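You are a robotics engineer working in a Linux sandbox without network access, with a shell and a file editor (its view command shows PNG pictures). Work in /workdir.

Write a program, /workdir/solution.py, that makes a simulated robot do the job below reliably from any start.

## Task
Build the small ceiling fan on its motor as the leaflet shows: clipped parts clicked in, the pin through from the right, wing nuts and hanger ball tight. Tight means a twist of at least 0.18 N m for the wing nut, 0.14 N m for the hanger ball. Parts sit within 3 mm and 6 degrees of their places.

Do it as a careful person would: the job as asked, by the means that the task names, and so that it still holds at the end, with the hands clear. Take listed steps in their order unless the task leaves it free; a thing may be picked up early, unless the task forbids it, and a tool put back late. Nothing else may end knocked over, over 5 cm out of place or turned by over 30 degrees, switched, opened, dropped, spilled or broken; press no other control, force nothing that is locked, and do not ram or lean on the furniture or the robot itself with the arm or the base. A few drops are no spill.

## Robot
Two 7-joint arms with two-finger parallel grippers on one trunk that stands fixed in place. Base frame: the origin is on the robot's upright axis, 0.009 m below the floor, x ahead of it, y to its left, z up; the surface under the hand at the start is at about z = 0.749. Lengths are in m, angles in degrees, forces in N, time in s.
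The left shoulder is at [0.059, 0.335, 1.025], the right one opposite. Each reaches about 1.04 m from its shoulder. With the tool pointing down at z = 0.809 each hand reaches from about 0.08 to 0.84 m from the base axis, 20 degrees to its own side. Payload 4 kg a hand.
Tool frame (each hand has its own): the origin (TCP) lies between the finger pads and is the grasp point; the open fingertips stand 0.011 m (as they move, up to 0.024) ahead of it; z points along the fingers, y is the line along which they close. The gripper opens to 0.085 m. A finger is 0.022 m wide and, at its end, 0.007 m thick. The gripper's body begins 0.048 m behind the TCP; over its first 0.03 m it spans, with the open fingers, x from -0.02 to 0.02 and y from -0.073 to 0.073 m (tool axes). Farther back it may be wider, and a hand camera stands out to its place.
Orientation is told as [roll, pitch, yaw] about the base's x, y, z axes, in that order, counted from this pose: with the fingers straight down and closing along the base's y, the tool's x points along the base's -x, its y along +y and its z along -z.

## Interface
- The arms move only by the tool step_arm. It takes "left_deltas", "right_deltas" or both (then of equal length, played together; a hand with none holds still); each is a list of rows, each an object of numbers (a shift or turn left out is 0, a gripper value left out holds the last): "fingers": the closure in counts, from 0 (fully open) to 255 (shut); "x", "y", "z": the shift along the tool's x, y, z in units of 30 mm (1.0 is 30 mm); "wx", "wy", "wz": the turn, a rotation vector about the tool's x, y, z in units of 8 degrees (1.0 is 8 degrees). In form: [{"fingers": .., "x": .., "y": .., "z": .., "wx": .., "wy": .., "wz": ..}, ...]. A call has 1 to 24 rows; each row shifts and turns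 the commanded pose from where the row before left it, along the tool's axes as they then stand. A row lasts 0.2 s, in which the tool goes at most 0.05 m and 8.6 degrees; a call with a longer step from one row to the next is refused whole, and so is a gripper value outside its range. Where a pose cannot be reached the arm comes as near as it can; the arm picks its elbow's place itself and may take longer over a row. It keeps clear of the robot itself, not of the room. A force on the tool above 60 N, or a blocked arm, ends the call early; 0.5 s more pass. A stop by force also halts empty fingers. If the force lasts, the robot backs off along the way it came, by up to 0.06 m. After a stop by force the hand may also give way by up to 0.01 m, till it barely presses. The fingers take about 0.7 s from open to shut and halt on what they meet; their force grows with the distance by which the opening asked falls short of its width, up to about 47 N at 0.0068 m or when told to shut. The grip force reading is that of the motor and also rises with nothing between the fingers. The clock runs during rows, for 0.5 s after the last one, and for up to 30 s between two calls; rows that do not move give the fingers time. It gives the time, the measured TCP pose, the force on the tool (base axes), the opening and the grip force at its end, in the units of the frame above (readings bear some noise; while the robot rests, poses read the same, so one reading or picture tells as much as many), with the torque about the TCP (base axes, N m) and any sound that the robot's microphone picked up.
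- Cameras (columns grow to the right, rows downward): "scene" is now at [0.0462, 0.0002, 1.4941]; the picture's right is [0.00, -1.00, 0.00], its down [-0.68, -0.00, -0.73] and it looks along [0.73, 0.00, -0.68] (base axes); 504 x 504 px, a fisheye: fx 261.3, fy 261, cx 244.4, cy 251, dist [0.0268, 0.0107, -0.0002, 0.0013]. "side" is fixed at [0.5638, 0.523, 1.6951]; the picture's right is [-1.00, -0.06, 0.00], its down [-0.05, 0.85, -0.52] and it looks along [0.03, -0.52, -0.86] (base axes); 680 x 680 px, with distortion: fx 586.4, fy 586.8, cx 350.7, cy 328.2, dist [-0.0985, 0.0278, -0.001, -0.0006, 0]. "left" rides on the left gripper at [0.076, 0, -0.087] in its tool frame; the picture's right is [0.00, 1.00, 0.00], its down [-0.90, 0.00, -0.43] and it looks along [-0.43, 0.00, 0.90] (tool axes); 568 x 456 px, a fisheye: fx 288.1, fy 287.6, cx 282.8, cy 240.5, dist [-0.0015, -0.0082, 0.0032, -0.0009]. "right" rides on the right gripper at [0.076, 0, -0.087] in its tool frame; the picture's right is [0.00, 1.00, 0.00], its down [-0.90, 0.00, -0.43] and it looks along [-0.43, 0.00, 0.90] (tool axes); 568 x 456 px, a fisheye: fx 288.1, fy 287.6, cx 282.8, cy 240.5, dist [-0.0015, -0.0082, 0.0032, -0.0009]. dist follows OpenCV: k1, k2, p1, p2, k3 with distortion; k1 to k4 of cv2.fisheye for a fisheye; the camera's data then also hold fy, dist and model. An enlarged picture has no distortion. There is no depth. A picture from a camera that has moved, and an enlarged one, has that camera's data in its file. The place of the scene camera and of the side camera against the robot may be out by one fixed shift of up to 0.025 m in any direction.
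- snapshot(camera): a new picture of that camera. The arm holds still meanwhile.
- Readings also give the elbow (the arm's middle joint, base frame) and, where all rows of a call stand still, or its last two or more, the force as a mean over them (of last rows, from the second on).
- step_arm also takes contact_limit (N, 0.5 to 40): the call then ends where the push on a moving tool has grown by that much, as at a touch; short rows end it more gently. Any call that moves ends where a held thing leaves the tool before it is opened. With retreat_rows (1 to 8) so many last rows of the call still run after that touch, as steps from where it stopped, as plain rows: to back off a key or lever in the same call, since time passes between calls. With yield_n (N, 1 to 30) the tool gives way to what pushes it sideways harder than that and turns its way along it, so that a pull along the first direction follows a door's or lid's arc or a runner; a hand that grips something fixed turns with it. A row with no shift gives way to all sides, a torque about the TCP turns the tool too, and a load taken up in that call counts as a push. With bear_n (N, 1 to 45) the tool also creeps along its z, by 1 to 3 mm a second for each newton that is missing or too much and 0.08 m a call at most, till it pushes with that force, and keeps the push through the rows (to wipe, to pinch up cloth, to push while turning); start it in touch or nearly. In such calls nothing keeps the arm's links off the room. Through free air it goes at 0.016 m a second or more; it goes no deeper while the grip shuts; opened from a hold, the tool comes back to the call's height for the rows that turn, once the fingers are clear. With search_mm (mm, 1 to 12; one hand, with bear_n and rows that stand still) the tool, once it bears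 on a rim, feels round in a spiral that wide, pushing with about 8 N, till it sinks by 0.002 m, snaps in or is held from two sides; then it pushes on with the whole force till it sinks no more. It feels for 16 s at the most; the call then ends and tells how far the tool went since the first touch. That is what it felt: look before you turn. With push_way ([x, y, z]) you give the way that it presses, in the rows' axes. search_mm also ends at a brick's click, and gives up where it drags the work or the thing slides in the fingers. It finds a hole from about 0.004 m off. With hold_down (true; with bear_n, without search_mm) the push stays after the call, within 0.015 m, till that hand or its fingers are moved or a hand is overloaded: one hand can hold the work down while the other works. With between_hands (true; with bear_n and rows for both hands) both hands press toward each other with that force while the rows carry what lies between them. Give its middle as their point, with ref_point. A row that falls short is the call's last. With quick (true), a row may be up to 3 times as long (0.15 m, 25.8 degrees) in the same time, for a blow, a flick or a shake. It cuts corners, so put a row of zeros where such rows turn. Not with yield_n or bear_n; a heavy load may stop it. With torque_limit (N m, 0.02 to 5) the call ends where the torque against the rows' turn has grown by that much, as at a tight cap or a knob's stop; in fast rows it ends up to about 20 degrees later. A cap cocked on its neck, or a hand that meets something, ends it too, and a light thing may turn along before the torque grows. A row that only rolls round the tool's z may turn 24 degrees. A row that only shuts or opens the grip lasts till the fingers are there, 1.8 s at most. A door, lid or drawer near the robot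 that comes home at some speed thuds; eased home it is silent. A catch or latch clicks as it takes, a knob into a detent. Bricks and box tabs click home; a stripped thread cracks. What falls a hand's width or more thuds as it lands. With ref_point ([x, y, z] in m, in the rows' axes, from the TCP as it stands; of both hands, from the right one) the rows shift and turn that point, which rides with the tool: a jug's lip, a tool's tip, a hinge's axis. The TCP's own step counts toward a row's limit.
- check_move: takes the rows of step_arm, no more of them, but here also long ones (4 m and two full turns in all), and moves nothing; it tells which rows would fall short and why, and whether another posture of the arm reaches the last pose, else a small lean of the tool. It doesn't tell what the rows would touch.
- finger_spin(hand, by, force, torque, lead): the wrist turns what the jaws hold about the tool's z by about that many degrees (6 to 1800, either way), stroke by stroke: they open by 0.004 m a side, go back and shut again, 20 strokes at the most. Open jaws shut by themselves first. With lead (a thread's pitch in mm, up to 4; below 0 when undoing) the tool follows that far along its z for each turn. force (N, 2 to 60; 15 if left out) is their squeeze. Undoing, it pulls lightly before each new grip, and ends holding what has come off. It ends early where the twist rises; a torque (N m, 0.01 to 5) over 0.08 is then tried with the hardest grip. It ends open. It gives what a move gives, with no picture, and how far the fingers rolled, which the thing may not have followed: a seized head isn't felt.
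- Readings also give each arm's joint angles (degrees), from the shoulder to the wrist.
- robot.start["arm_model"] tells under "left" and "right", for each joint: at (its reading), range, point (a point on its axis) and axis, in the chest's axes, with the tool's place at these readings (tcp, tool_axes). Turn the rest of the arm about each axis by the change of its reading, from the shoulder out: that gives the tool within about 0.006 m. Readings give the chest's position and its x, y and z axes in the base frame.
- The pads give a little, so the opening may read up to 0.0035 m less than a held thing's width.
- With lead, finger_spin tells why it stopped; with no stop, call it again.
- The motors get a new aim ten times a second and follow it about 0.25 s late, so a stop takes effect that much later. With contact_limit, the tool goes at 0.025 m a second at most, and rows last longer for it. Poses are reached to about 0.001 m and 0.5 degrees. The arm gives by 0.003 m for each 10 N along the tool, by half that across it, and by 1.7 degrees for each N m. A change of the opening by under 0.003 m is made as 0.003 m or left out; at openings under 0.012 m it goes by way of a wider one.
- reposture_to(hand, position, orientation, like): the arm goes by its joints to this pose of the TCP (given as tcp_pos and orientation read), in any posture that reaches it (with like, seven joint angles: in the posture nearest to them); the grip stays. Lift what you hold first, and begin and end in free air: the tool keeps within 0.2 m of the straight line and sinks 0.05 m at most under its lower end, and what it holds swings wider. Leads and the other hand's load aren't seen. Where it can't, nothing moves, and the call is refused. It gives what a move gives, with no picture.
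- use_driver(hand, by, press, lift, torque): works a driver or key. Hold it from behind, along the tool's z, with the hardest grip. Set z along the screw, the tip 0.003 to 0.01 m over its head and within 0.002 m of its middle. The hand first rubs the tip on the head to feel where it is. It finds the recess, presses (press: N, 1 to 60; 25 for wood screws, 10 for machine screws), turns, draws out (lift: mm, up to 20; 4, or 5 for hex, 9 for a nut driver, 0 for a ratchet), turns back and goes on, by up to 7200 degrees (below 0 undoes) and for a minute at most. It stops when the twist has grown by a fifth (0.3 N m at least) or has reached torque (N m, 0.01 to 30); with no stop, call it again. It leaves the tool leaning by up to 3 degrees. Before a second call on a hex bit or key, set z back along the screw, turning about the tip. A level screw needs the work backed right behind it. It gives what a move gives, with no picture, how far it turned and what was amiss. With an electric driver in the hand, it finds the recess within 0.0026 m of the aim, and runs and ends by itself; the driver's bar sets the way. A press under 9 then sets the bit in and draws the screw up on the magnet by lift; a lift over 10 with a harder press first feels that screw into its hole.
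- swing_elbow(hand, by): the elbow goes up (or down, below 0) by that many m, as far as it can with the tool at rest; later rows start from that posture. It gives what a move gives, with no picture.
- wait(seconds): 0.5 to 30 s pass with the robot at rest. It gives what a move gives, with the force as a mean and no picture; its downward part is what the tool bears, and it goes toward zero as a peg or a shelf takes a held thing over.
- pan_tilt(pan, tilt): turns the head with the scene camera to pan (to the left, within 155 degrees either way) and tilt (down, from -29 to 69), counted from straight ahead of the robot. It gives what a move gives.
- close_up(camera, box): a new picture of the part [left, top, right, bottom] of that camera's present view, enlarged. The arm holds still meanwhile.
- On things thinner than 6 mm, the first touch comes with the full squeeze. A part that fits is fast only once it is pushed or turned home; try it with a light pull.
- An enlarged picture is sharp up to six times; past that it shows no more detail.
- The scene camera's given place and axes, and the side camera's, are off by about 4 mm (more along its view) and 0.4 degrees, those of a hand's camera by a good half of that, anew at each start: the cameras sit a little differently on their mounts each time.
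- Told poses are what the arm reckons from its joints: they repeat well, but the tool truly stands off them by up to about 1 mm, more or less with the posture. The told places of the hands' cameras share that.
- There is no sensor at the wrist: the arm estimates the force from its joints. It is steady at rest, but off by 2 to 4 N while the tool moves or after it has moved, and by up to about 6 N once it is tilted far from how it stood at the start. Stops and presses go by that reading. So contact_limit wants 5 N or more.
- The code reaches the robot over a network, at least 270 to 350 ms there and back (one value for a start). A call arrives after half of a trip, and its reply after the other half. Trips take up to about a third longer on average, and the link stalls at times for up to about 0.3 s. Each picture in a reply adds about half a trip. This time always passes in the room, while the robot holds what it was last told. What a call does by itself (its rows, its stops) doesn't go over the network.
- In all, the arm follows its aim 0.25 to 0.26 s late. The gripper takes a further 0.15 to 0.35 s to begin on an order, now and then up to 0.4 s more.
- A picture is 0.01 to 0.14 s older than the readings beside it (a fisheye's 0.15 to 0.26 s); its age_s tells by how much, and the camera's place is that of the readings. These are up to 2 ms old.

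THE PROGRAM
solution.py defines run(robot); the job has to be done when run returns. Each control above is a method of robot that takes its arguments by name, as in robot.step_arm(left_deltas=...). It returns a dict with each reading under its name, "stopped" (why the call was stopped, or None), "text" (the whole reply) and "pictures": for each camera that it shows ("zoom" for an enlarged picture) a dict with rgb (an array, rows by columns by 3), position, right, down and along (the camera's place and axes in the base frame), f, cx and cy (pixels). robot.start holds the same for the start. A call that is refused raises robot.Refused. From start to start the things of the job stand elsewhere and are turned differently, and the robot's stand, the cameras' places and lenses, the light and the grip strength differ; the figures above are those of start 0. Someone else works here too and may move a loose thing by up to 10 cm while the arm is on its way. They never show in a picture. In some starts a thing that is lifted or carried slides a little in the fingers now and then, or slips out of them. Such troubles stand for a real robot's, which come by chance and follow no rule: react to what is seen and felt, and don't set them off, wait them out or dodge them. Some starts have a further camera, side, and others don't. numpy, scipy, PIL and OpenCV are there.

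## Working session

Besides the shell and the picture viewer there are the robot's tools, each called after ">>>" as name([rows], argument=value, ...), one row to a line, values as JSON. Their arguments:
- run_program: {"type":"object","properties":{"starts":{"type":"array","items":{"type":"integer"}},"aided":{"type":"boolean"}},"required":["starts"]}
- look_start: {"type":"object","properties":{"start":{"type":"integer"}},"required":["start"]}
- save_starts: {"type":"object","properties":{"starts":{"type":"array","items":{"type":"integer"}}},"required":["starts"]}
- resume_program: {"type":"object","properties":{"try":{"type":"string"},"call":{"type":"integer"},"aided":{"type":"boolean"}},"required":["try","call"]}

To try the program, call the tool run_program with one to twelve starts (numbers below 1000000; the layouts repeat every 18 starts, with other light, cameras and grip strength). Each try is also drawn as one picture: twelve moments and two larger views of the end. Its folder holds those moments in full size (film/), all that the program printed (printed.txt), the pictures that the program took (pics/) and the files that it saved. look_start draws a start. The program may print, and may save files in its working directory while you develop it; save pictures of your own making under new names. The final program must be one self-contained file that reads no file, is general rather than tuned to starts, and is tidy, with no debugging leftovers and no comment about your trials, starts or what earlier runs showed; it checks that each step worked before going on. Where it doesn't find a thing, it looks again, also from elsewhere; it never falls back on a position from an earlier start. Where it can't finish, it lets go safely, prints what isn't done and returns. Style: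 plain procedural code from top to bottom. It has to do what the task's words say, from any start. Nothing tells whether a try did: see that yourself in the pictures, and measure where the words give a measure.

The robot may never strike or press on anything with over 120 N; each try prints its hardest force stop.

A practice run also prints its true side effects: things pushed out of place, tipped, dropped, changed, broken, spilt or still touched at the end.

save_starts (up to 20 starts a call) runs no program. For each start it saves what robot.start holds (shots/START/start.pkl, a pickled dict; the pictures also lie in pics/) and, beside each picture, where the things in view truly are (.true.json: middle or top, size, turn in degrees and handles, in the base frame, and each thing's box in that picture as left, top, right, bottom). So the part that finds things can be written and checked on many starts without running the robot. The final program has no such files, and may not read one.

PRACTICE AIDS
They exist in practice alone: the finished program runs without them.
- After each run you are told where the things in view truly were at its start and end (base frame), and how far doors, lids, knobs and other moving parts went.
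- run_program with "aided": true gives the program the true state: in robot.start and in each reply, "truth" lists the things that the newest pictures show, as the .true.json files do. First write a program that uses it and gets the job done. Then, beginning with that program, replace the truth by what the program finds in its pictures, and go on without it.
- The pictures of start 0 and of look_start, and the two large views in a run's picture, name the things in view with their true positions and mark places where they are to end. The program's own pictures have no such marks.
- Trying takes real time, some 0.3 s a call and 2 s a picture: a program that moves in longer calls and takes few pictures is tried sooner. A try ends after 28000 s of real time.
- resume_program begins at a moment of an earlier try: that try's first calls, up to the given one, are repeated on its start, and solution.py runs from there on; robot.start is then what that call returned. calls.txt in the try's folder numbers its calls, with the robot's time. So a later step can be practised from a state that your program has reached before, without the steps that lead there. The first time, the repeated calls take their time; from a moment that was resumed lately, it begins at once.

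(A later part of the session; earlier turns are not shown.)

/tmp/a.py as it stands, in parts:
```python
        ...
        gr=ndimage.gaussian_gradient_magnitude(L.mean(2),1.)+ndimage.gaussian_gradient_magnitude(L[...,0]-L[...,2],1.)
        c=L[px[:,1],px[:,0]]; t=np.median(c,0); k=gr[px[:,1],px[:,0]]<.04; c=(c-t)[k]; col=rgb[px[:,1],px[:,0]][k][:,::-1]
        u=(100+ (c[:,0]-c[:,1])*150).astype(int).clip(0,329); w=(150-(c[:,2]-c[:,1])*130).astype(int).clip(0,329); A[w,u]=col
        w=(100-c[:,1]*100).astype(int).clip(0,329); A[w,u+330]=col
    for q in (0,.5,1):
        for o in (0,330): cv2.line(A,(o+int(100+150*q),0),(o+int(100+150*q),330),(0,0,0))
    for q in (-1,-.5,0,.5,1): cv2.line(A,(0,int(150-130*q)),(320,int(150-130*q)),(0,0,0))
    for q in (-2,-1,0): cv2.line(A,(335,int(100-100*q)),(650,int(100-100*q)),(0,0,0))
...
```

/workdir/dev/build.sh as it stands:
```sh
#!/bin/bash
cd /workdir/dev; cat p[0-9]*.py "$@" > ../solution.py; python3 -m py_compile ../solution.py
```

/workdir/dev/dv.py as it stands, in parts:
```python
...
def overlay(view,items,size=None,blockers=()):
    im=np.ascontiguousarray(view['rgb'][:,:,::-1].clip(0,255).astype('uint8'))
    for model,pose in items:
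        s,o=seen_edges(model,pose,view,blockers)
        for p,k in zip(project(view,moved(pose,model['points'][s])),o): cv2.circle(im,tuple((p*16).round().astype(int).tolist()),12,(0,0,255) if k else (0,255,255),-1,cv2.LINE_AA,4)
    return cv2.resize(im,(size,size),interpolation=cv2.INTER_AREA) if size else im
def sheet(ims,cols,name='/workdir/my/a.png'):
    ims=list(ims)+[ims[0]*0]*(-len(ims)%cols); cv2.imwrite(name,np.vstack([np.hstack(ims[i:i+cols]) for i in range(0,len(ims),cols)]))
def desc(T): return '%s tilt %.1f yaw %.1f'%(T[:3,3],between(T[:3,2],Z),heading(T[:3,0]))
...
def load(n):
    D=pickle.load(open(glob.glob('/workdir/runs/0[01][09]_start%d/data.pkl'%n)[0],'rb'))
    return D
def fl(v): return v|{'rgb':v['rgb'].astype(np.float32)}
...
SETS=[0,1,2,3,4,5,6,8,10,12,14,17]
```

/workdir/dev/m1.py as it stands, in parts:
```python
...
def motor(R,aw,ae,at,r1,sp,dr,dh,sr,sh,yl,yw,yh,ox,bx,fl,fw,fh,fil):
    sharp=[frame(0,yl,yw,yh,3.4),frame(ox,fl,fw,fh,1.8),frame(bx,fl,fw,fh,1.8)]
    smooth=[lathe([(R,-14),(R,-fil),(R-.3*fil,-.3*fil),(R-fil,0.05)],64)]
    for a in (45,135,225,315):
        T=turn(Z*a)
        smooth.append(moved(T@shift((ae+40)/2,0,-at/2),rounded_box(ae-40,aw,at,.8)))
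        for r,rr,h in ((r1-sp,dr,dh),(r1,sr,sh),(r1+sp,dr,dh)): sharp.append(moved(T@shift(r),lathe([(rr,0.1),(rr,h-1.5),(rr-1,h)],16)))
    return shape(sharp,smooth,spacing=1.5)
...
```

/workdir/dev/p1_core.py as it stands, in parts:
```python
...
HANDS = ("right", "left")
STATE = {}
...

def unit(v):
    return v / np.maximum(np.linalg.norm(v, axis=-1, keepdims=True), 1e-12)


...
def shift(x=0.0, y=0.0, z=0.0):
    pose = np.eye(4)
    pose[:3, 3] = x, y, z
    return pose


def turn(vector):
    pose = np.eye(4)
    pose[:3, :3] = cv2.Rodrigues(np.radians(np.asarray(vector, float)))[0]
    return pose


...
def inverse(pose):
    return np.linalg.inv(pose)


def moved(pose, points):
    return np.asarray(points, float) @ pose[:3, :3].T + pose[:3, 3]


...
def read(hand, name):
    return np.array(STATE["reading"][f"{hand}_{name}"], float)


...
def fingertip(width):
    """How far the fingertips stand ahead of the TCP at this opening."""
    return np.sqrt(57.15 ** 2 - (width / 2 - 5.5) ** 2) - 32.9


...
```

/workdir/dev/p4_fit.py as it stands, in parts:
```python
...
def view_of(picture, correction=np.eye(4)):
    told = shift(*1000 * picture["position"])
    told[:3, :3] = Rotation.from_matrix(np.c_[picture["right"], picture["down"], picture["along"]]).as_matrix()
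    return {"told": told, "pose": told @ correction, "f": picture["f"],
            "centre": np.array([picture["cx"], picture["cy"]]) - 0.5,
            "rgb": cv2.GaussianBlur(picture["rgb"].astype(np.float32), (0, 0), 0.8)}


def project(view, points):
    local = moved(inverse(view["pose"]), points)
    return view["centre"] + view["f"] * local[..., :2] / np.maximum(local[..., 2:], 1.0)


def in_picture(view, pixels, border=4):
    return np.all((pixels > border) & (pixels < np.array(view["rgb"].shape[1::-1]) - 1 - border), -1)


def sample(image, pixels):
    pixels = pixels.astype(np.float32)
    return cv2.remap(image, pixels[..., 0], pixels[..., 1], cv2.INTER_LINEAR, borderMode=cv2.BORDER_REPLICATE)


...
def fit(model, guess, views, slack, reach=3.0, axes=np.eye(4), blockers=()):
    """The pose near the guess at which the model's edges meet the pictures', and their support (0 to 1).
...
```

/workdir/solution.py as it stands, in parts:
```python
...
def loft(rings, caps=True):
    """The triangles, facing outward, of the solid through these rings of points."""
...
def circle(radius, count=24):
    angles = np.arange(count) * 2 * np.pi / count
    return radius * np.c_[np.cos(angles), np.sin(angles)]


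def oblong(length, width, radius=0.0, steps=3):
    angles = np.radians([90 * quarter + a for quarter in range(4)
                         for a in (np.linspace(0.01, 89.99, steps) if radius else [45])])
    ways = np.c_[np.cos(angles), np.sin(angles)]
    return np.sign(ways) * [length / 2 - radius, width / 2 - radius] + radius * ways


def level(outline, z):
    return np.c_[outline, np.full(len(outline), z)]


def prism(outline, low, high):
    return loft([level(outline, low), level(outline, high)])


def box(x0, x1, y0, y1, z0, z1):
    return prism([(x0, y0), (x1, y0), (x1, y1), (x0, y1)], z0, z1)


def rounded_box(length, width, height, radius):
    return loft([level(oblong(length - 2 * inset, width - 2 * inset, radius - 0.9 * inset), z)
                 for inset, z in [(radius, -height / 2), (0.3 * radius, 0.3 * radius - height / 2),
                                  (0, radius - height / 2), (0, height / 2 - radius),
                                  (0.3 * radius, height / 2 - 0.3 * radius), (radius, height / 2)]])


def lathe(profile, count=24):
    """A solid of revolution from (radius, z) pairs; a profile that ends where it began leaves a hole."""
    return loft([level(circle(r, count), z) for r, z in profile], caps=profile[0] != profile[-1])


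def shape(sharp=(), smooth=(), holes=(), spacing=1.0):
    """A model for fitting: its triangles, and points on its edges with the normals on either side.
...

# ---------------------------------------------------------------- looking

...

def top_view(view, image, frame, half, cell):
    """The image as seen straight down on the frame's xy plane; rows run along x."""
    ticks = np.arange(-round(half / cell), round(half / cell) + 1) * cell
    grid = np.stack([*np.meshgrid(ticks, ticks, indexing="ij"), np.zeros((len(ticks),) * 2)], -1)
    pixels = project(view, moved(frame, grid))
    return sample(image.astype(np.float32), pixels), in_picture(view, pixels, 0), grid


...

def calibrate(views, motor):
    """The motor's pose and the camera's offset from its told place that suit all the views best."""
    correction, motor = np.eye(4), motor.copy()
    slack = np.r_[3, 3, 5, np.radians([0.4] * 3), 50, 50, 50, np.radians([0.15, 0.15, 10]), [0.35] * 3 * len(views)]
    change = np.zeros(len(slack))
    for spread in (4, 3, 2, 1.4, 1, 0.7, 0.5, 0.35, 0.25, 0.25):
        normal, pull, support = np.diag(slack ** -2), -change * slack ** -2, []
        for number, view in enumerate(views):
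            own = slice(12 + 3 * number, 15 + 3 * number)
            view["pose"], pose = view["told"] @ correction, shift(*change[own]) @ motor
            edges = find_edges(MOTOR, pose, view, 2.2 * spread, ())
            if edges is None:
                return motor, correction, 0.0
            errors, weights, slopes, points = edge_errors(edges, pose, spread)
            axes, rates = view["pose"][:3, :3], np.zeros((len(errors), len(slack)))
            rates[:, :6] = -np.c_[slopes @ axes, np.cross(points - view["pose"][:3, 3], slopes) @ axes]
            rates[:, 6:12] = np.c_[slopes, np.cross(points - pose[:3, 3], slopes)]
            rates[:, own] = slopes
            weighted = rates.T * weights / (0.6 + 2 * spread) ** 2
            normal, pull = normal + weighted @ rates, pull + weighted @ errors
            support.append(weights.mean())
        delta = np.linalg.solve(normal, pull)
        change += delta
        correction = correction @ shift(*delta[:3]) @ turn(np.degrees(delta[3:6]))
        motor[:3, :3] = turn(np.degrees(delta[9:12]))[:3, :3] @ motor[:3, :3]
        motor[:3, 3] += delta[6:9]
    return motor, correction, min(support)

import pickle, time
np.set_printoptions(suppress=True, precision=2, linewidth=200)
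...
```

View /workdir/my/a.png

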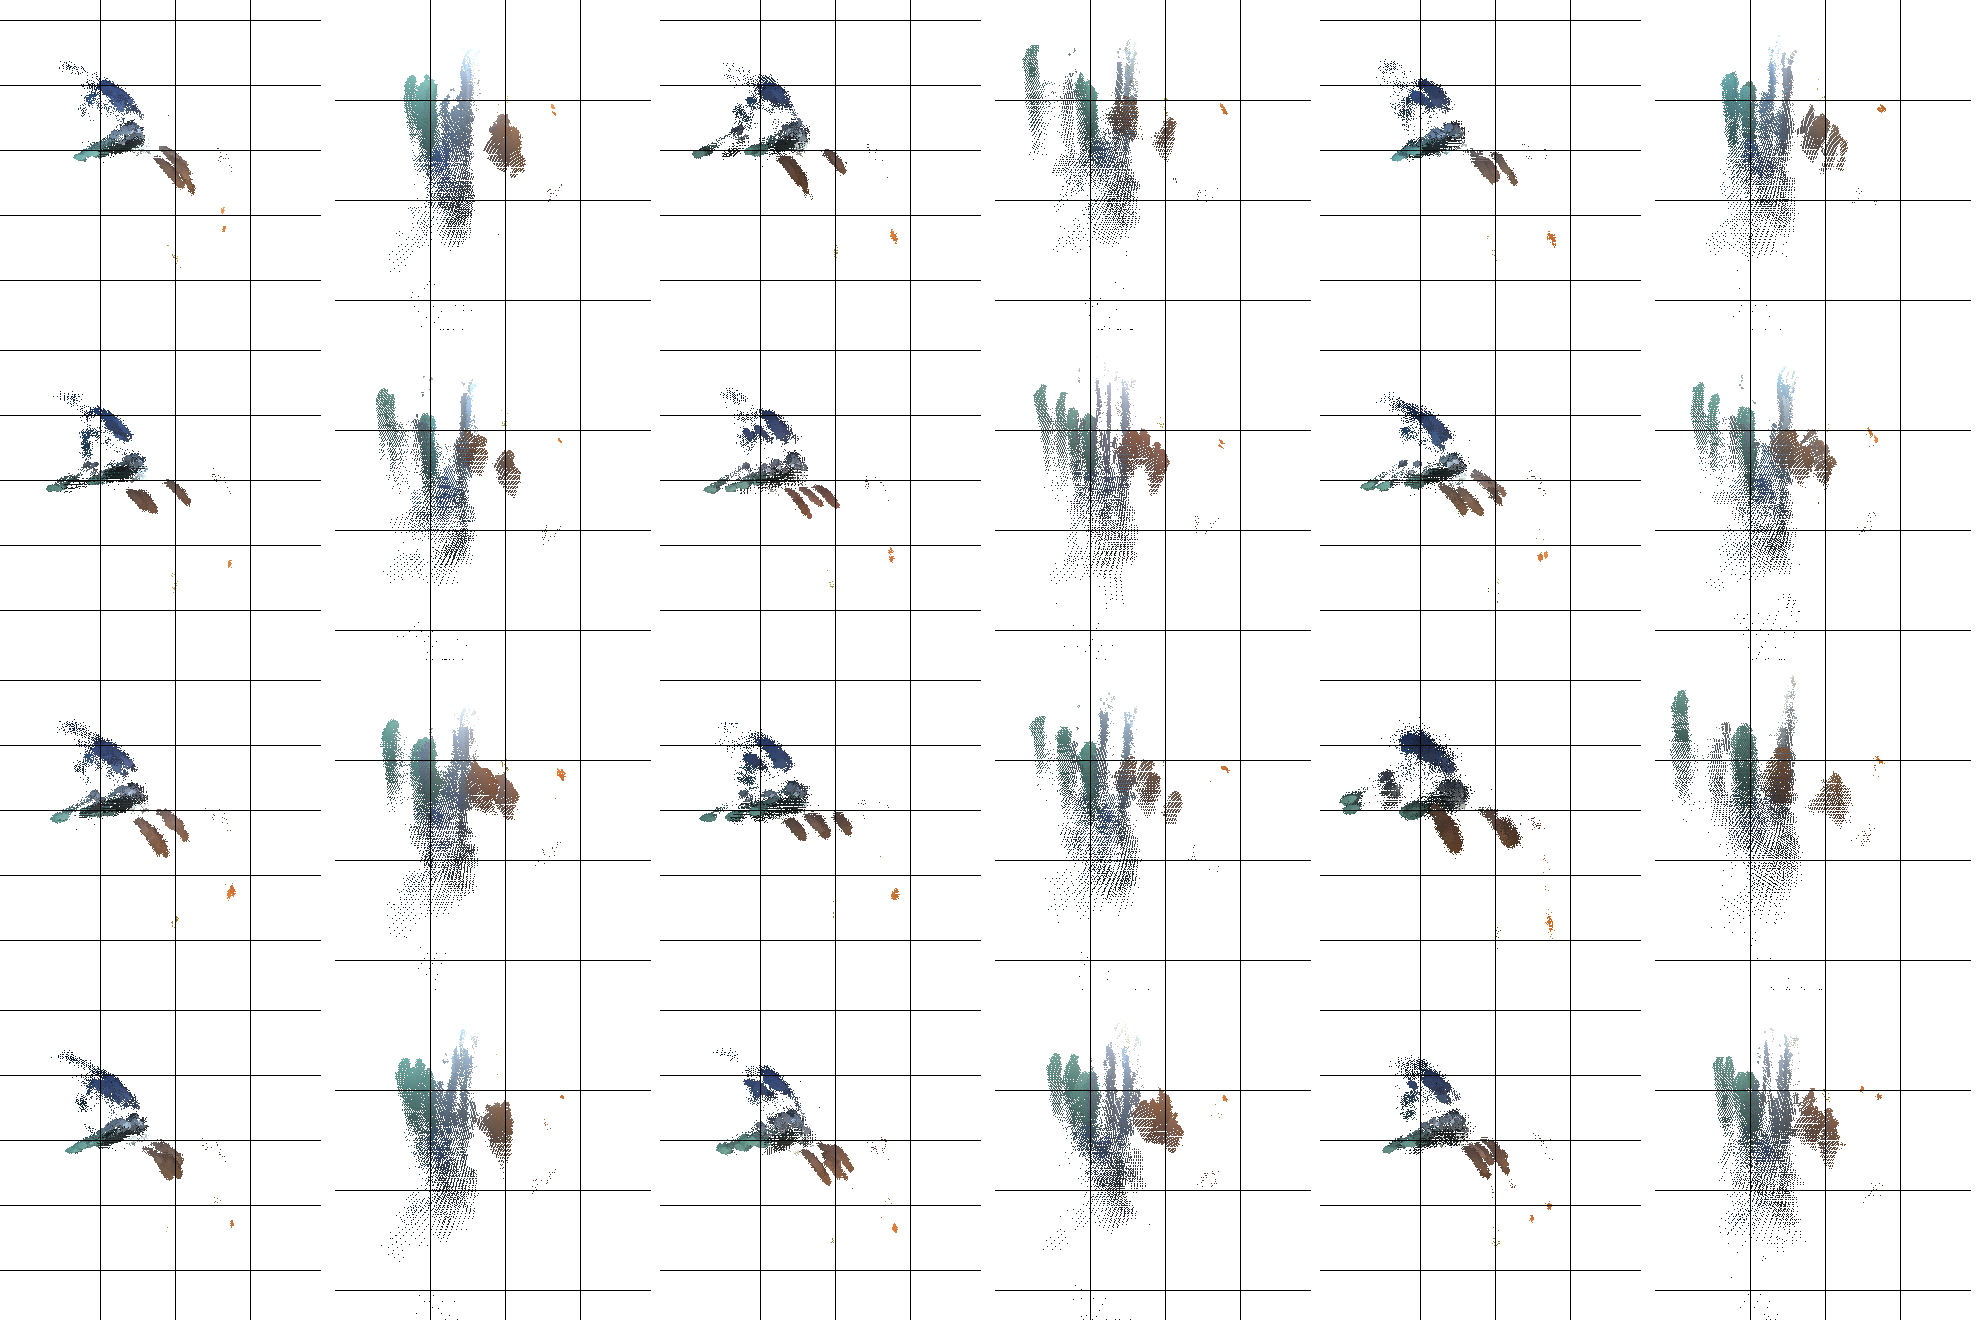

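```bash
cd /workdir; python3 - <<'E'
s=open('/tmp/a.py').read()
s=s.replace("t=np.median(c,0);","t=tc(D['cal'][v['hand']][0]);").replace("ims=[]","""ims=[]
def tc(v):
    L=np.log(fl(v)['rgb']+8).reshape(-1,3); L=L[(L[:,1]-L[:,0]>.05)&(L[:,1]-L[:,2]>-.12)]; return np.median(L[L[:,1]>=np.median(L[:,1])],0)
""").replace("(100+ (c","(50+ (c").replace("int(100+150*q)","int(50+150*q)").replace("(0,.5,1):","(0,.5,1,1.5):").replace("(-1,-.5,0,.5,1,1.5)","(-1,-.5,0,.5,1)")
open('/tmp/a.py','w').write(s)
E
python3 /tmp/a.py
```

```text
0 [120. 177. 173.]
1 [ 73. 107. 101.]
2 [ 96. 154. 156.]
3 [ 94. 136. 129.]
4 [104. 138. 130.]
5 [ 89. 130. 122.]
6 [113. 161. 157.]
8 [ 84. 125. 118.]
10 [ 80. 114. 106.]
12 [101. 151. 147.]
14 [100. 141. 133.]
17 [ 84. 120. 112.]
```

View /workdir/my/a.png

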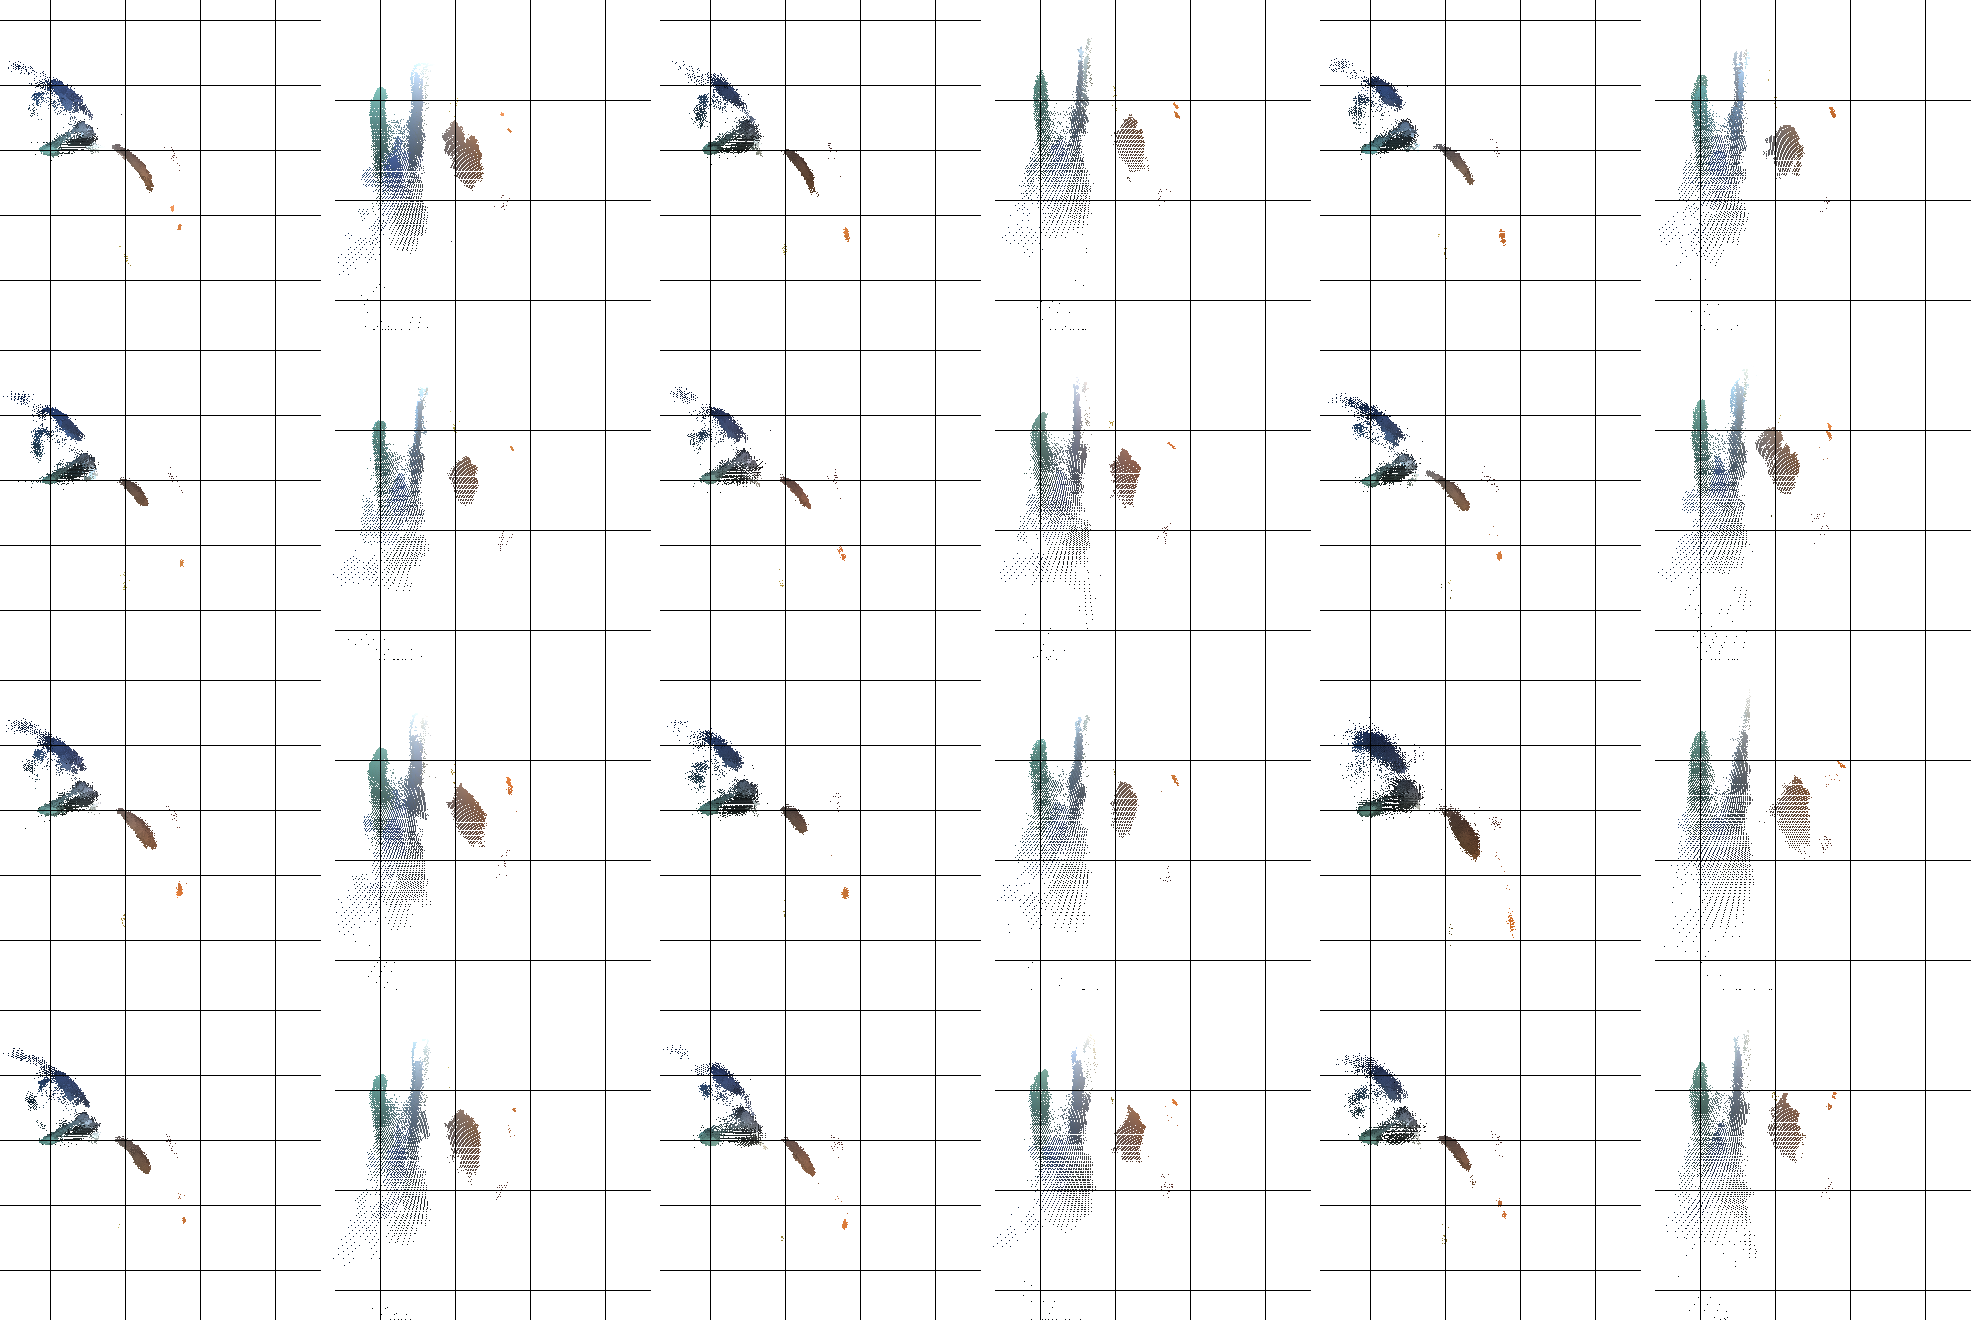

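```bash
cd /workdir/dev; cat > p3_models.py <<'E'


# ---------------------------------------------------------------- the motor, its jig and the parts

MOTOR_HEIGHT, STUD_HEIGHT, DOWEL_PITCH = 53.0, 20.8, 17.5
ARMS = [turn(Z * angle) @ shift(86) for angle in (45, -45, 135, -135)]


def socket(x, length, width, height, wall):
    steps = [(0, 0), (0, height), (wall, height), (2 * wall, height - 0.7 * wall), (2 * wall, 0), (0, 0)]
    return loft([level(oblong(length - inset, width - inset) + [x, 0], z) for inset, z in steps], caps=False)


def motor_shape():
    """The origin is the middle of the motor's top, with the black clip toward +x."""
    pegs = [moved(arm @ shift(x), lathe([(2.5, 0.1), (2.5, height - 1.5), (1.5, height)], 12))
            for arm in ARMS for x, height in ((-DOWEL_PITCH, 10.4), (0, STUD_HEIGHT), (DOWEL_PITCH, 10.4))]
    sockets = [socket(0, 27.2, 17.1, 32, 3.4), socket(-26, 16.8, 30.8, 6, 2), socket(26, 16.8, 30.8, 6, 2)]
    irons = [moved(arm @ shift(-10.2, 0, -3), rounded_box(74, 29.8, 6, 0.8)) for arm in ARMS]
    housing = lathe([(54.6, -18), (54.6, -2.2), (53.9, -0.7), (52.4, 0.05)], 48)
    return shape(sockets + pegs, irons + [housing], spacing=1.5)


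def jig_shape():
    """The cradle and the racks that are bolted down round it; the origin is on the bench under the motor."""
    def post(x, y, radius, height):
        return prism(circle(radius, 8) + [x, y], 0, height)

    spoke = [box(-30, 114, -10, 10, 0, 4), post(64, 0, 4, 7), post(102, 0, 4.5, 52),
             post(-27, 19.4, 4, 52), post(-27, -19.4, 4, 52)]
    cradle = [moved(arm, solid) for arm in ARMS for solid in spoke] + [lathe([(66, 0), (66, 5), (56, 5), (56, 36)])]
    blade_rack = [box(-182, 142, 252, 277, 0, 4), box(-182, 142, 376, 397, 0, 4)]
    for x in (-155, -65, 25, 115):
        blade_rack += [box(x - 14, x + 14, 247, 283, 0, 16), post(x, 387, 5, 15)]
    blade_rack += [post(x, y, 4, 7) for x in (-110, 70) for y in (265, 387)]
    clamp_rack = [box(103, 137, -430, -218, 0, 4), box(108, 114, -430, -218, 0, 14), box(126, 132, -430, -218, 0, 14)]
    rod_stand = [box(-60, -10, -361, -225, 0, 4), box(-48, -22, -253, -237, 0, 30), post(-35, -286, 4, 7),
                 box(-42, -28, -322, -302, 0, 19), box(-38, -32, -336, -330, 0, 11)]
    return shape(cradle + blade_rack + clamp_rack + rod_stand, spacing=2)


def three_holes(thickness):
    return [(x, z, 2.95 if x else 3.35, facing) for x in (-DOWEL_PITCH, 0, DOWEL_PITCH)
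            for z, facing in ((0, -1), (thickness, 1))]


def blade_shape():
    stations = [(-26, 22, 0), (31.6, 22, 0), (53, 27.7, 4.5), (74, 31.8, 9), (105, 35.6, 9), (130, 36.9, 9),
                (143, 36.55, 9), (154, 32.3, 9), (161.6, 23.1, 9), (164.1, 11.3, 9)]
    rings = [moved(shift(x, 0, 2.45) @ turn(X * twist) @ turn(Y * 90), level(oblong(4.9, 2 * half), 0))
             for x, half, twist in stations]
    return shape([loft(rings)], holes=three_holes(4.9), spacing=1.5)


def nut_shape():
    wing = [(6.6, 3.4), (14.8, 6.7), (15.6, 15.2), (13.9, 17.3), (9.3, 17.3), (5.1, 8.6)]
    return shape([lathe([(2.85, 0), (6.7, 0), (6.4, 8.05), (2.85, 8.05), (2.85, 0)]),
                  *(loft([[(x, side * y, z) for y, z in wing] for x in (-1.8, 1.8)]) for side in (1, -1))])


def block_shape(height, radius):
    return shape(smooth=[moved(shift(0, 0, height / 2), rounded_box(12.2, 26, height, radius))])


def turned_shape(*profile):
    return shape([lathe([*profile, profile[0]], 36)], spacing=2)


def rod_shape():
    tube = [(9.3, 28), (10.4, 29), (10.4, 112.3), (9.3, 113.3), (5.8, 113.3), (5.8, 123.8), (4.8, 124.8)]
    return shape([lathe(tube), box(-9.5, 9.5, -4.5, 4.5, 0, 28)], spacing=1.5)


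def pin_shape():
    profile = [(5.5, -14), (6.3, -13.2), (6.3, -0.6), (5.7, 0), (2.6, 0), (2.6, 29), (1.8, 30)]
    return shape([moved(turn(Y * 90), lathe(profile))])


def part(model, colour, count, rests, perch=0.0):
    """Rests are the turns in which the part can lie; perch is how high above the bench it mostly does."""
    corners = model["faces"].reshape(-1, 3)
    middle = (corners.min(0) + corners.max(0)) / 2
    poses = [turn(rest) @ shift(*-middle) for rest in rests]
    return {"model": model, "colour": colour, "count": count, "perch": perch, "middle": middle,
            "radius": np.linalg.norm(corners - middle, axis=1).max(),
            "rests": [shift(0, 0, -moved(pose, corners)[:, 2].min()) @ pose for pose in poses]}


MOTOR, JIG = motor_shape(), jig_shape()
UPRIGHT, LYING, INVERTED = Y * 0, Y * 90, Y * 180
PARTS = {
    "blade": part(blade_shape(), "wood", 4, [X * -6], perch=8),
    "yoke cover": part(turned_shape((44.55, 0), (44.55, 30), (17.05, 44.2), (17.05, 55.3), (11.25, 55.3),
                                    (11.25, 42), (41.5, 28), (41.5, 0)), "blue", 1, [UPRIGHT]),
    "canopy": part(turned_shape((11.6, 0), (22, 0), (43.9, 13.55), (48.05, 33.75), (45, 33.75), (41.6, 15.8),
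                                (21.7, 3), (11.6, 3)), "blue", 1, [UPRIGHT]),
    "downrod": part(rod_shape(), "blue", 1, [UPRIGHT], perch=6),
    "clamp": part(shape([prism(oblong(49.8, 22, 8, 5), 0, 6)], holes=three_holes(6)), "blue", 4, [UPRIGHT], perch=14),
    "hanger ball": part(turned_shape((6.35, 0), (11.9, 0), (17.4, 5), (20, 12.2), (20, 24), (6.35, 24)),
                        "black", 1, [UPRIGHT]),
    "capacitor": part(block_shape(21.9, 0.9), "black", 1, [LYING, UPRIGHT]),
    "terminal block": part(block_shape(19.05, 1.2), "orange", 1, [LYING, UPRIGHT]),
    "pin": part(pin_shape(), "brass", 1, [UPRIGHT]),
    "wing nut": part(nut_shape(), "steel", 4, [LYING, UPRIGHT]),
}


def gripper_boxes(width):
    """One half (y > 0) of the gripper in the tool frame, as rows of x0, x1, y0, y1, z0, z1."""
    pad, tip = width / 2, fingertip(width)
    return np.array([(-11, 11, pad, pad + 7.3, tip - 38, tip), (-9, 9, pad, pad + 12.5, tip - 38, tip - 6.5),
                     (-14, 14, pad, pad + 20, tip - 45, tip - 28), (-19.5, 19.5, pad, pad + 30, -50, tip - 38),
                     (-20, 20, 0, 64 + pad / 4.5, -80, -48), (-55, 20, 0, 19, -118, -80),
                     (-38, 38, 0, 64, -100, -78), (-40, 100, 0, 24, -118, -78), (-46, 82, 0, 46, -260, -100)])
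E
cat > p5_see.py <<'E'


# ---------------------------------------------------------------- finding things in pictures

def colour_masks(view):
    """Masks of the parts' colours, judged against the bench's green as this camera first saw it."""
    tones = np.log(view["rgb"] + 8)
    if view["camera"] not in STATE["bench tone"]:
        greens = tones[(tones[..., 1] - tones[..., 0] > 0.02) & (tones[..., 1] - tones[..., 2] > -0.12)]
        STATE["bench tone"][view["camera"]] = np.median(greens[greens[:, 1] >= np.median(greens[:, 1])], 0)
    red, light, blue = np.moveaxis(tones - STATE["bench tone"][view["camera"]], -1, 0)
    red, blue = red - light, blue - light
    masks = {"blue": blue > 0.2 + 0.2 * red, "orange": (red > 0.62) & (red - 0.5 * blue + 0.4 * light > 0.85),
             "brass": (blue < -0.25) & (red < 0.15 - 0.7 * blue) & (red < 0.66)}
    masks["wood"] = (red - blue > 0.33) & ~masks["orange"] & ~masks["brass"]
    plain = ~np.any(list(masks.values()), 0)
    masks["black"] = plain & (light < np.minimum(-1.2 + 4 * red, -0.4))
    masks["steel"] = plain & ((red + blue > 0.2) | (light > 0.4) | (light < -1.0))
    masks["white"] = (red > 0.12) & (light > -0.1)
    return masks


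def paint(corners, size):
    """A mask of the triangles, whose corners are given in pixels."""
    mask = np.zeros(size, np.uint8)
    for face in np.round(np.clip(corners, -2000, 2000) * 16).astype(np.int32):
        cv2.fillConvexPoly(mask, face, 1, shift=4)
    return mask


def silhouette(view, solids, margin=0):
    faces = np.concatenate([np.zeros((0, 3, 3)), *solids])
    faces = faces[moved(inverse(view["pose"]), faces)[..., 2].min(1) > 10]
    mask = paint(project(view, faces), view["rgb"].shape[:2])
    return cv2.dilate(mask, np.ones((2 * margin + 1,) * 2, np.uint8)) > 0


def cast(view, points, height):
    """Where the rays from the camera through the points meet the level plane at this height."""
    eye = view["pose"][:3, 3]
    return eye + (points - eye) * (height - eye[2]) / np.minimum(points[..., 2:] - eye[2], -1e-6)


def seen_at(view, pixels, height):
    rays = (np.asarray(pixels, float) - view["centre"]) / view["f"]
    return cast(view, moved(view["pose"], np.concatenate([rays, np.ones_like(rays[..., :1])], -1)), height)


def match(view, evidence, model, poses, middle, radius, cell):
    """Slides the model's silhouette, in each pose, over the evidence (1 for the thing, -1 against, 0 unknown).

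    The poses stand at the middle; this gives each one's best place within the radius and its score (up to 1).
    """
    shadows = [(cast(view, moved(pose, model["faces"]), middle[2]) - middle)[..., 1::-1] / cell for pose in poses]
    size, slide = min(int(np.abs(shadows).max()) + 5, 150), int(radius / cell) + 1
    ticks = np.arange(-size - slide, size + slide + 1) * cell
    pixels = project(view, middle + np.stack([*np.meshgrid(ticks, ticks, indexing="ij"), 0 * np.diag(ticks)], -1))
    flat = sample(evidence.astype(np.float32), pixels) * in_picture(view, pixels, 0)
    found = []
    for pose, shadow in zip(poses, shadows):
        inside = paint(shadow + size, (2 * size + 1,) * 2).astype(np.float32)
        around = cv2.dilate(inside, np.ones((7, 7), np.uint8)) - inside
        scores = cv2.matchTemplate(flat, 0.65 * inside / inside.sum() - 0.35 * around / around.sum(), cv2.TM_CCORR)
        _, score, _, (column, row) = cv2.minMaxLoc(scores)
        found.append((shift((row - slide) * cell, (column - slide) * cell) @ pose, score))
    return found


def match_motor(view, height):
    """The likeliest pose of the motor with its top at this height, and its score."""
    masks = colour_masks(view)
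    middle = seen_at(view, np.array(view["rgb"].shape[1::-1]) / 2, height)
    poses = [shift(*middle) @ turn(Z * yaw) for yaw in range(0, 90, 3)]
    pose, score = max(match(view, 2.0 * masks["blue"] - 1, MOTOR, poses, middle, 320, 2), key=second)
    warmth, clip = view["rgb"][..., 0] - view["rgb"][..., 2], level(oblong(15, 29, 6, 6) - [26, 0], 4)
    poses = [pose @ turn(Z * 90 * quarter) for quarter in range(4)]
    return max(poses, key=lambda pose: sample(warmth, project(view, moved(pose, clip))[None]).mean()), score


def middle_of(name, pose):
    return moved(pose, PARTS[name]["middle"])


def solid_of(thing):
    return moved(thing["pose"], PARTS[thing["name"]]["model"]["faces"])


def fixed_solids():
    return [moved(STATE["motor"], MOTOR["faces"]), moved(STATE["bench"], JIG["faces"])]


def evidence_for(name, view, others):
    """1 where the view has the part's colour, -1 where not, 0 where a known thing accounts for what shows."""
    coloured = colour_masks(view)[PARTS[name]["colour"]]
    known = silhouette(view, fixed_solids() + [solid_of(thing) for thing in others], 3)
    return np.where(known, np.where(coloured, 0.0, -0.5), 2.0 * coloured - 1) * ~silhouette(view, view["gripper"], 6)


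def agreement(name, pose, view, evidence):
    inside = silhouette(view, [moved(pose, PARTS[name]["model"]["faces"])])
    shown = in_picture(view, project(view, moved(pose, PARTS[name]["model"]["points"]))).mean()
    return evidence[inside].mean() * shown if inside.any() else 0.0


def recognise(name, view, evidence, pixel, radius, floor):
    """The part's likeliest pose near the pixel, resting at about this height, and its merit."""
    kind, guesses = PARTS[name], []
    for rest in kind["rests"]:
        middle = seen_at(view, pixel, floor + middle_of(name, rest)[2])
        poses = [shift(*middle[:2], floor) @ turn(Z * yaw) @ rest for yaw in range(0, 360, 10)]
        found = match(view, evidence, kind["model"], poses, middle, radius, kind["radius"] / 36)
        scores = np.array([score for _, score in found])
        guesses += [found[i] for i in np.flatnonzero(scores == ndimage.maximum_filter(scores, 7, mode="wrap"))]
    best = (None, -1.0)
    for guess, score in sorted(guesses, key=second)[:-5:-1]:
        if score > 0.15:
            pose, support = fit(kind["model"], guess, [view], [4, 4, 3, 4, 4, 8], 1.5 + kind["radius"] / 25,
                                blockers=view["gripper"])
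            best = max(best, (pose, support + 0.5 * agreement(name, pose, view, evidence)), key=second)
    return best


def spot(name, view, others):
    """All that looks like this part in the view, as poses with their merits."""
    kind, evidence, found = PARTS[name], evidence_for(name, view, others), []
    floor = STATE["bench"][2, 3] + kind["perch"]
    scale = view["f"] / (view["pose"][2, 3] - floor)
    places = moved(inverse(STATE["bench"]), seen_at(view, np.dstack(np.indices(evidence.shape)[::-1]), floor))
    density = cv2.GaussianBlur((evidence > 0) * on_bench(places).astype(np.float32), (0, 0), kind["radius"] * scale / 5)
    for _ in range(8):
        _, peak, _, pixel = cv2.minMaxLoc(density)
        if peak < 0.2:
            break
        pose, merit = recognise(name, view, evidence, pixel, kind["radius"], floor)
        cv2.circle(density, pixel, int(0.6 * kind["radius"] * scale), 0, -1)
        if merit > 0.4:
            found.append((pose, merit))
            solid = [moved(pose, kind["model"]["faces"])]
            density[silhouette(view, solid, int(kind["radius"] * scale / 5))] = 0
            evidence[silhouette(view, solid, 1)] = 0
    return found


def on_bench(places):
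    """Which places (in the bench's frame) lie on the open bench, not under the leaflet."""
    leaflet = moved(inverse(STATE["leaflet"]) @ STATE["bench"], places)
    return (places[..., 0] > -240) & ((leaflet[..., 0] < -5) | (abs(leaflet[..., 1]) > 215 + leaflet[..., 0]))
E
python3 - <<'E'
s=open('p1_core.py').read()
s=s.replace("def unit(v):","def second(pair):\n    return pair[1]\n\n\ndef unit(v):")
open('p1_core.py','w').write(s)
s=open('../solution.py').read()
a=s.index('def calibrate'); b=s.index('import pickle')
open('p4_fit.py','a').write('\n\n'+s[a:b].rstrip()+'\n')
a=s.index('# ---------------------------------------------------------------- looking'); b=s.index('def top_view')
open('p6_look.py','w').write('\n\n'+s[a:b].rstrip()+'\n')
E
cat >> dv.py <<'E'
def prep(v):
    v=fl(v); v['camera']=v.get('hand','scene')
    v['gripper']=[moved(v['tool'],np.concatenate([box(a,b,s*c,s*d,e,f) for a,b,c,d,e,f in gripper_boxes(v['opening'])[:5] for s in (1,-1)]))] if 'tool' in v else []
    return v
def setup(n):
    D=load(n); STATE['bench tone']={}; STATE['motor']=D['M']['right']; STATE['bench']=STATE['motor']@shift(0,0,-53)
    for h in HANDS: colour_masks(prep(D['cal'][h][0]))
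    return D
E
cat > /tmp/a.py <<'E'
exec(open('/workdir/dev/dv.py').read())
for n in SETS+[11]:
    D=load(n); STATE['bench tone']={}
    print(n,D['M']['right'][:3,3],[(desc(m[0]),round(m[1],2)) for m in (match_motor(prep(v),795) for v in D['head']+D['cal']['right'][:1])])
D=setup(0)
V0=pickle.load(open('/workdir/runs/005_start0/views0.pkl','rb'))
V={k:[view_of(p,D['C']['left' if k in('black','blade','root') else 'right']) for p in v] for k,v in V0.items()}
vs=[V['rod'][0],V['rod'][1],V['blade'][1],V['canopy'][1],prep(D['cal']['right'][1]),prep(D['survey'][3]),prep(D['survey'][1]),prep(D['survey'][7]),V['root'][1]]
import functools
seen_edges=functools.partial(seen_edges,most=3000)
sheet([overlay(v,[(JIG,STATE['bench'])]) for v in vs],3)
E
python3 /tmp/a.py
```

```text
0 [666.37 -48.46 802.18] [('[659.51 -50.35 795.  ] tilt 0.0 yaw 0.0', 0.69), ('[666.78 -48.42 795.  ] tilt 0.0 yaw 0.0', 0.76)]
1 [637.66 -27.83 799.63] [('[638.54 -23.11 795.  ] tilt 0.0 yaw -3.0', 0.71), ('[637.44 -28.49 795.  ] tilt 0.0 yaw -3.0', 0.8)]
2 [627.95  70.31 797.43] [('[609.02  65.97 795.  ] tilt 0.0 yaw -3.0', 0.71), ('[627.04  71.18 795.  ] tilt 0.0 yaw -3.0', 0.81)]
3 [ 664.3  -145.19  800.55] [('[ 658.54 -158.13  795.  ] tilt 0.0 yaw -6.0', 0.66), ('[ 664.62 -145.23  795.  ] tilt 0.0 yaw -6.0', 0.83)]
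4 [640.62  13.82 793.27] [('[630.14  21.61 795.  ] tilt 0.0 yaw 0.0', 0.69), ('[640.95  14.95 795.  ] tilt 0.0 yaw 0.0', 0.77)]
5 [662.99 -48.45 790.39] [('[658.09 -64.21 795.  ] tilt 0.0 yaw 0.0', 0.7), ('[663.62 -47.92 795.  ] tilt 0.0 yaw 0.0', 0.78)]
6 [672.02  32.17 785.03] [('[667.12  34.92 795.  ] tilt 0.0 yaw -6.0', 0.66), ('[671.49  33.06 795.  ] tilt 0.0 yaw -3.0', 0.73)]
8 [643.04 -57.71 798.57] [('[637.91 -42.13 795.  ] tilt 0.0 yaw -6.0', 0.71), ('[642.13 -57.1  795.  ] tilt 0.0 yaw -6.0', 0.82)]
10 [ 492.99 -523.77  797.37] [('[ 336.1  -321.87  795.  ] tilt 0.0 yaw -42.0', -0.18), ('[ 494.78 -547.34  795.  ] tilt 0.0 yaw -48.0', 0.63), ('[ 493.16 -523.71  795.  ] tilt 0.0 yaw -48.0', 0.8)]
12 [664.48  34.13 802.85] [('[683.91  38.34 795.  ] tilt 0.0 yaw -3.0', 0.7), ('[664.92  34.78 795.  ] tilt 0.0 yaw -6.0', 0.74)]
14 [663.16 -42.88 797.16] [('[653.73 -48.84 795.  ] tilt 0.0 yaw -3.0', 0.68), ('[662.32 -42.41 795.  ] tilt 0.0 yaw -3.0', 0.81)]
17 [637.9  -74.53 785.47] [('[619.91 -66.9  795.  ] tilt 0.0 yaw -6.0', 0.65), ('[635.6  -75.45 795.  ] tilt 0.0 yaw -6.0', 0.75)]
11 [-6.46  7.43 -3.35] [('[674.94 -62.54 795.  ] tilt 0.0 yaw -3.0', 0.68), ('[ 523.7  -271.43  795.  ] tilt 0.0 yaw 114.0', 0.22), ('[169.02 138.45 795.  ] tilt 0.0 yaw 63.0', 0.02), ('[ 347.41 -714.4   795.  ] tilt 0.0 yaw 18.0', 0.0)]
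```

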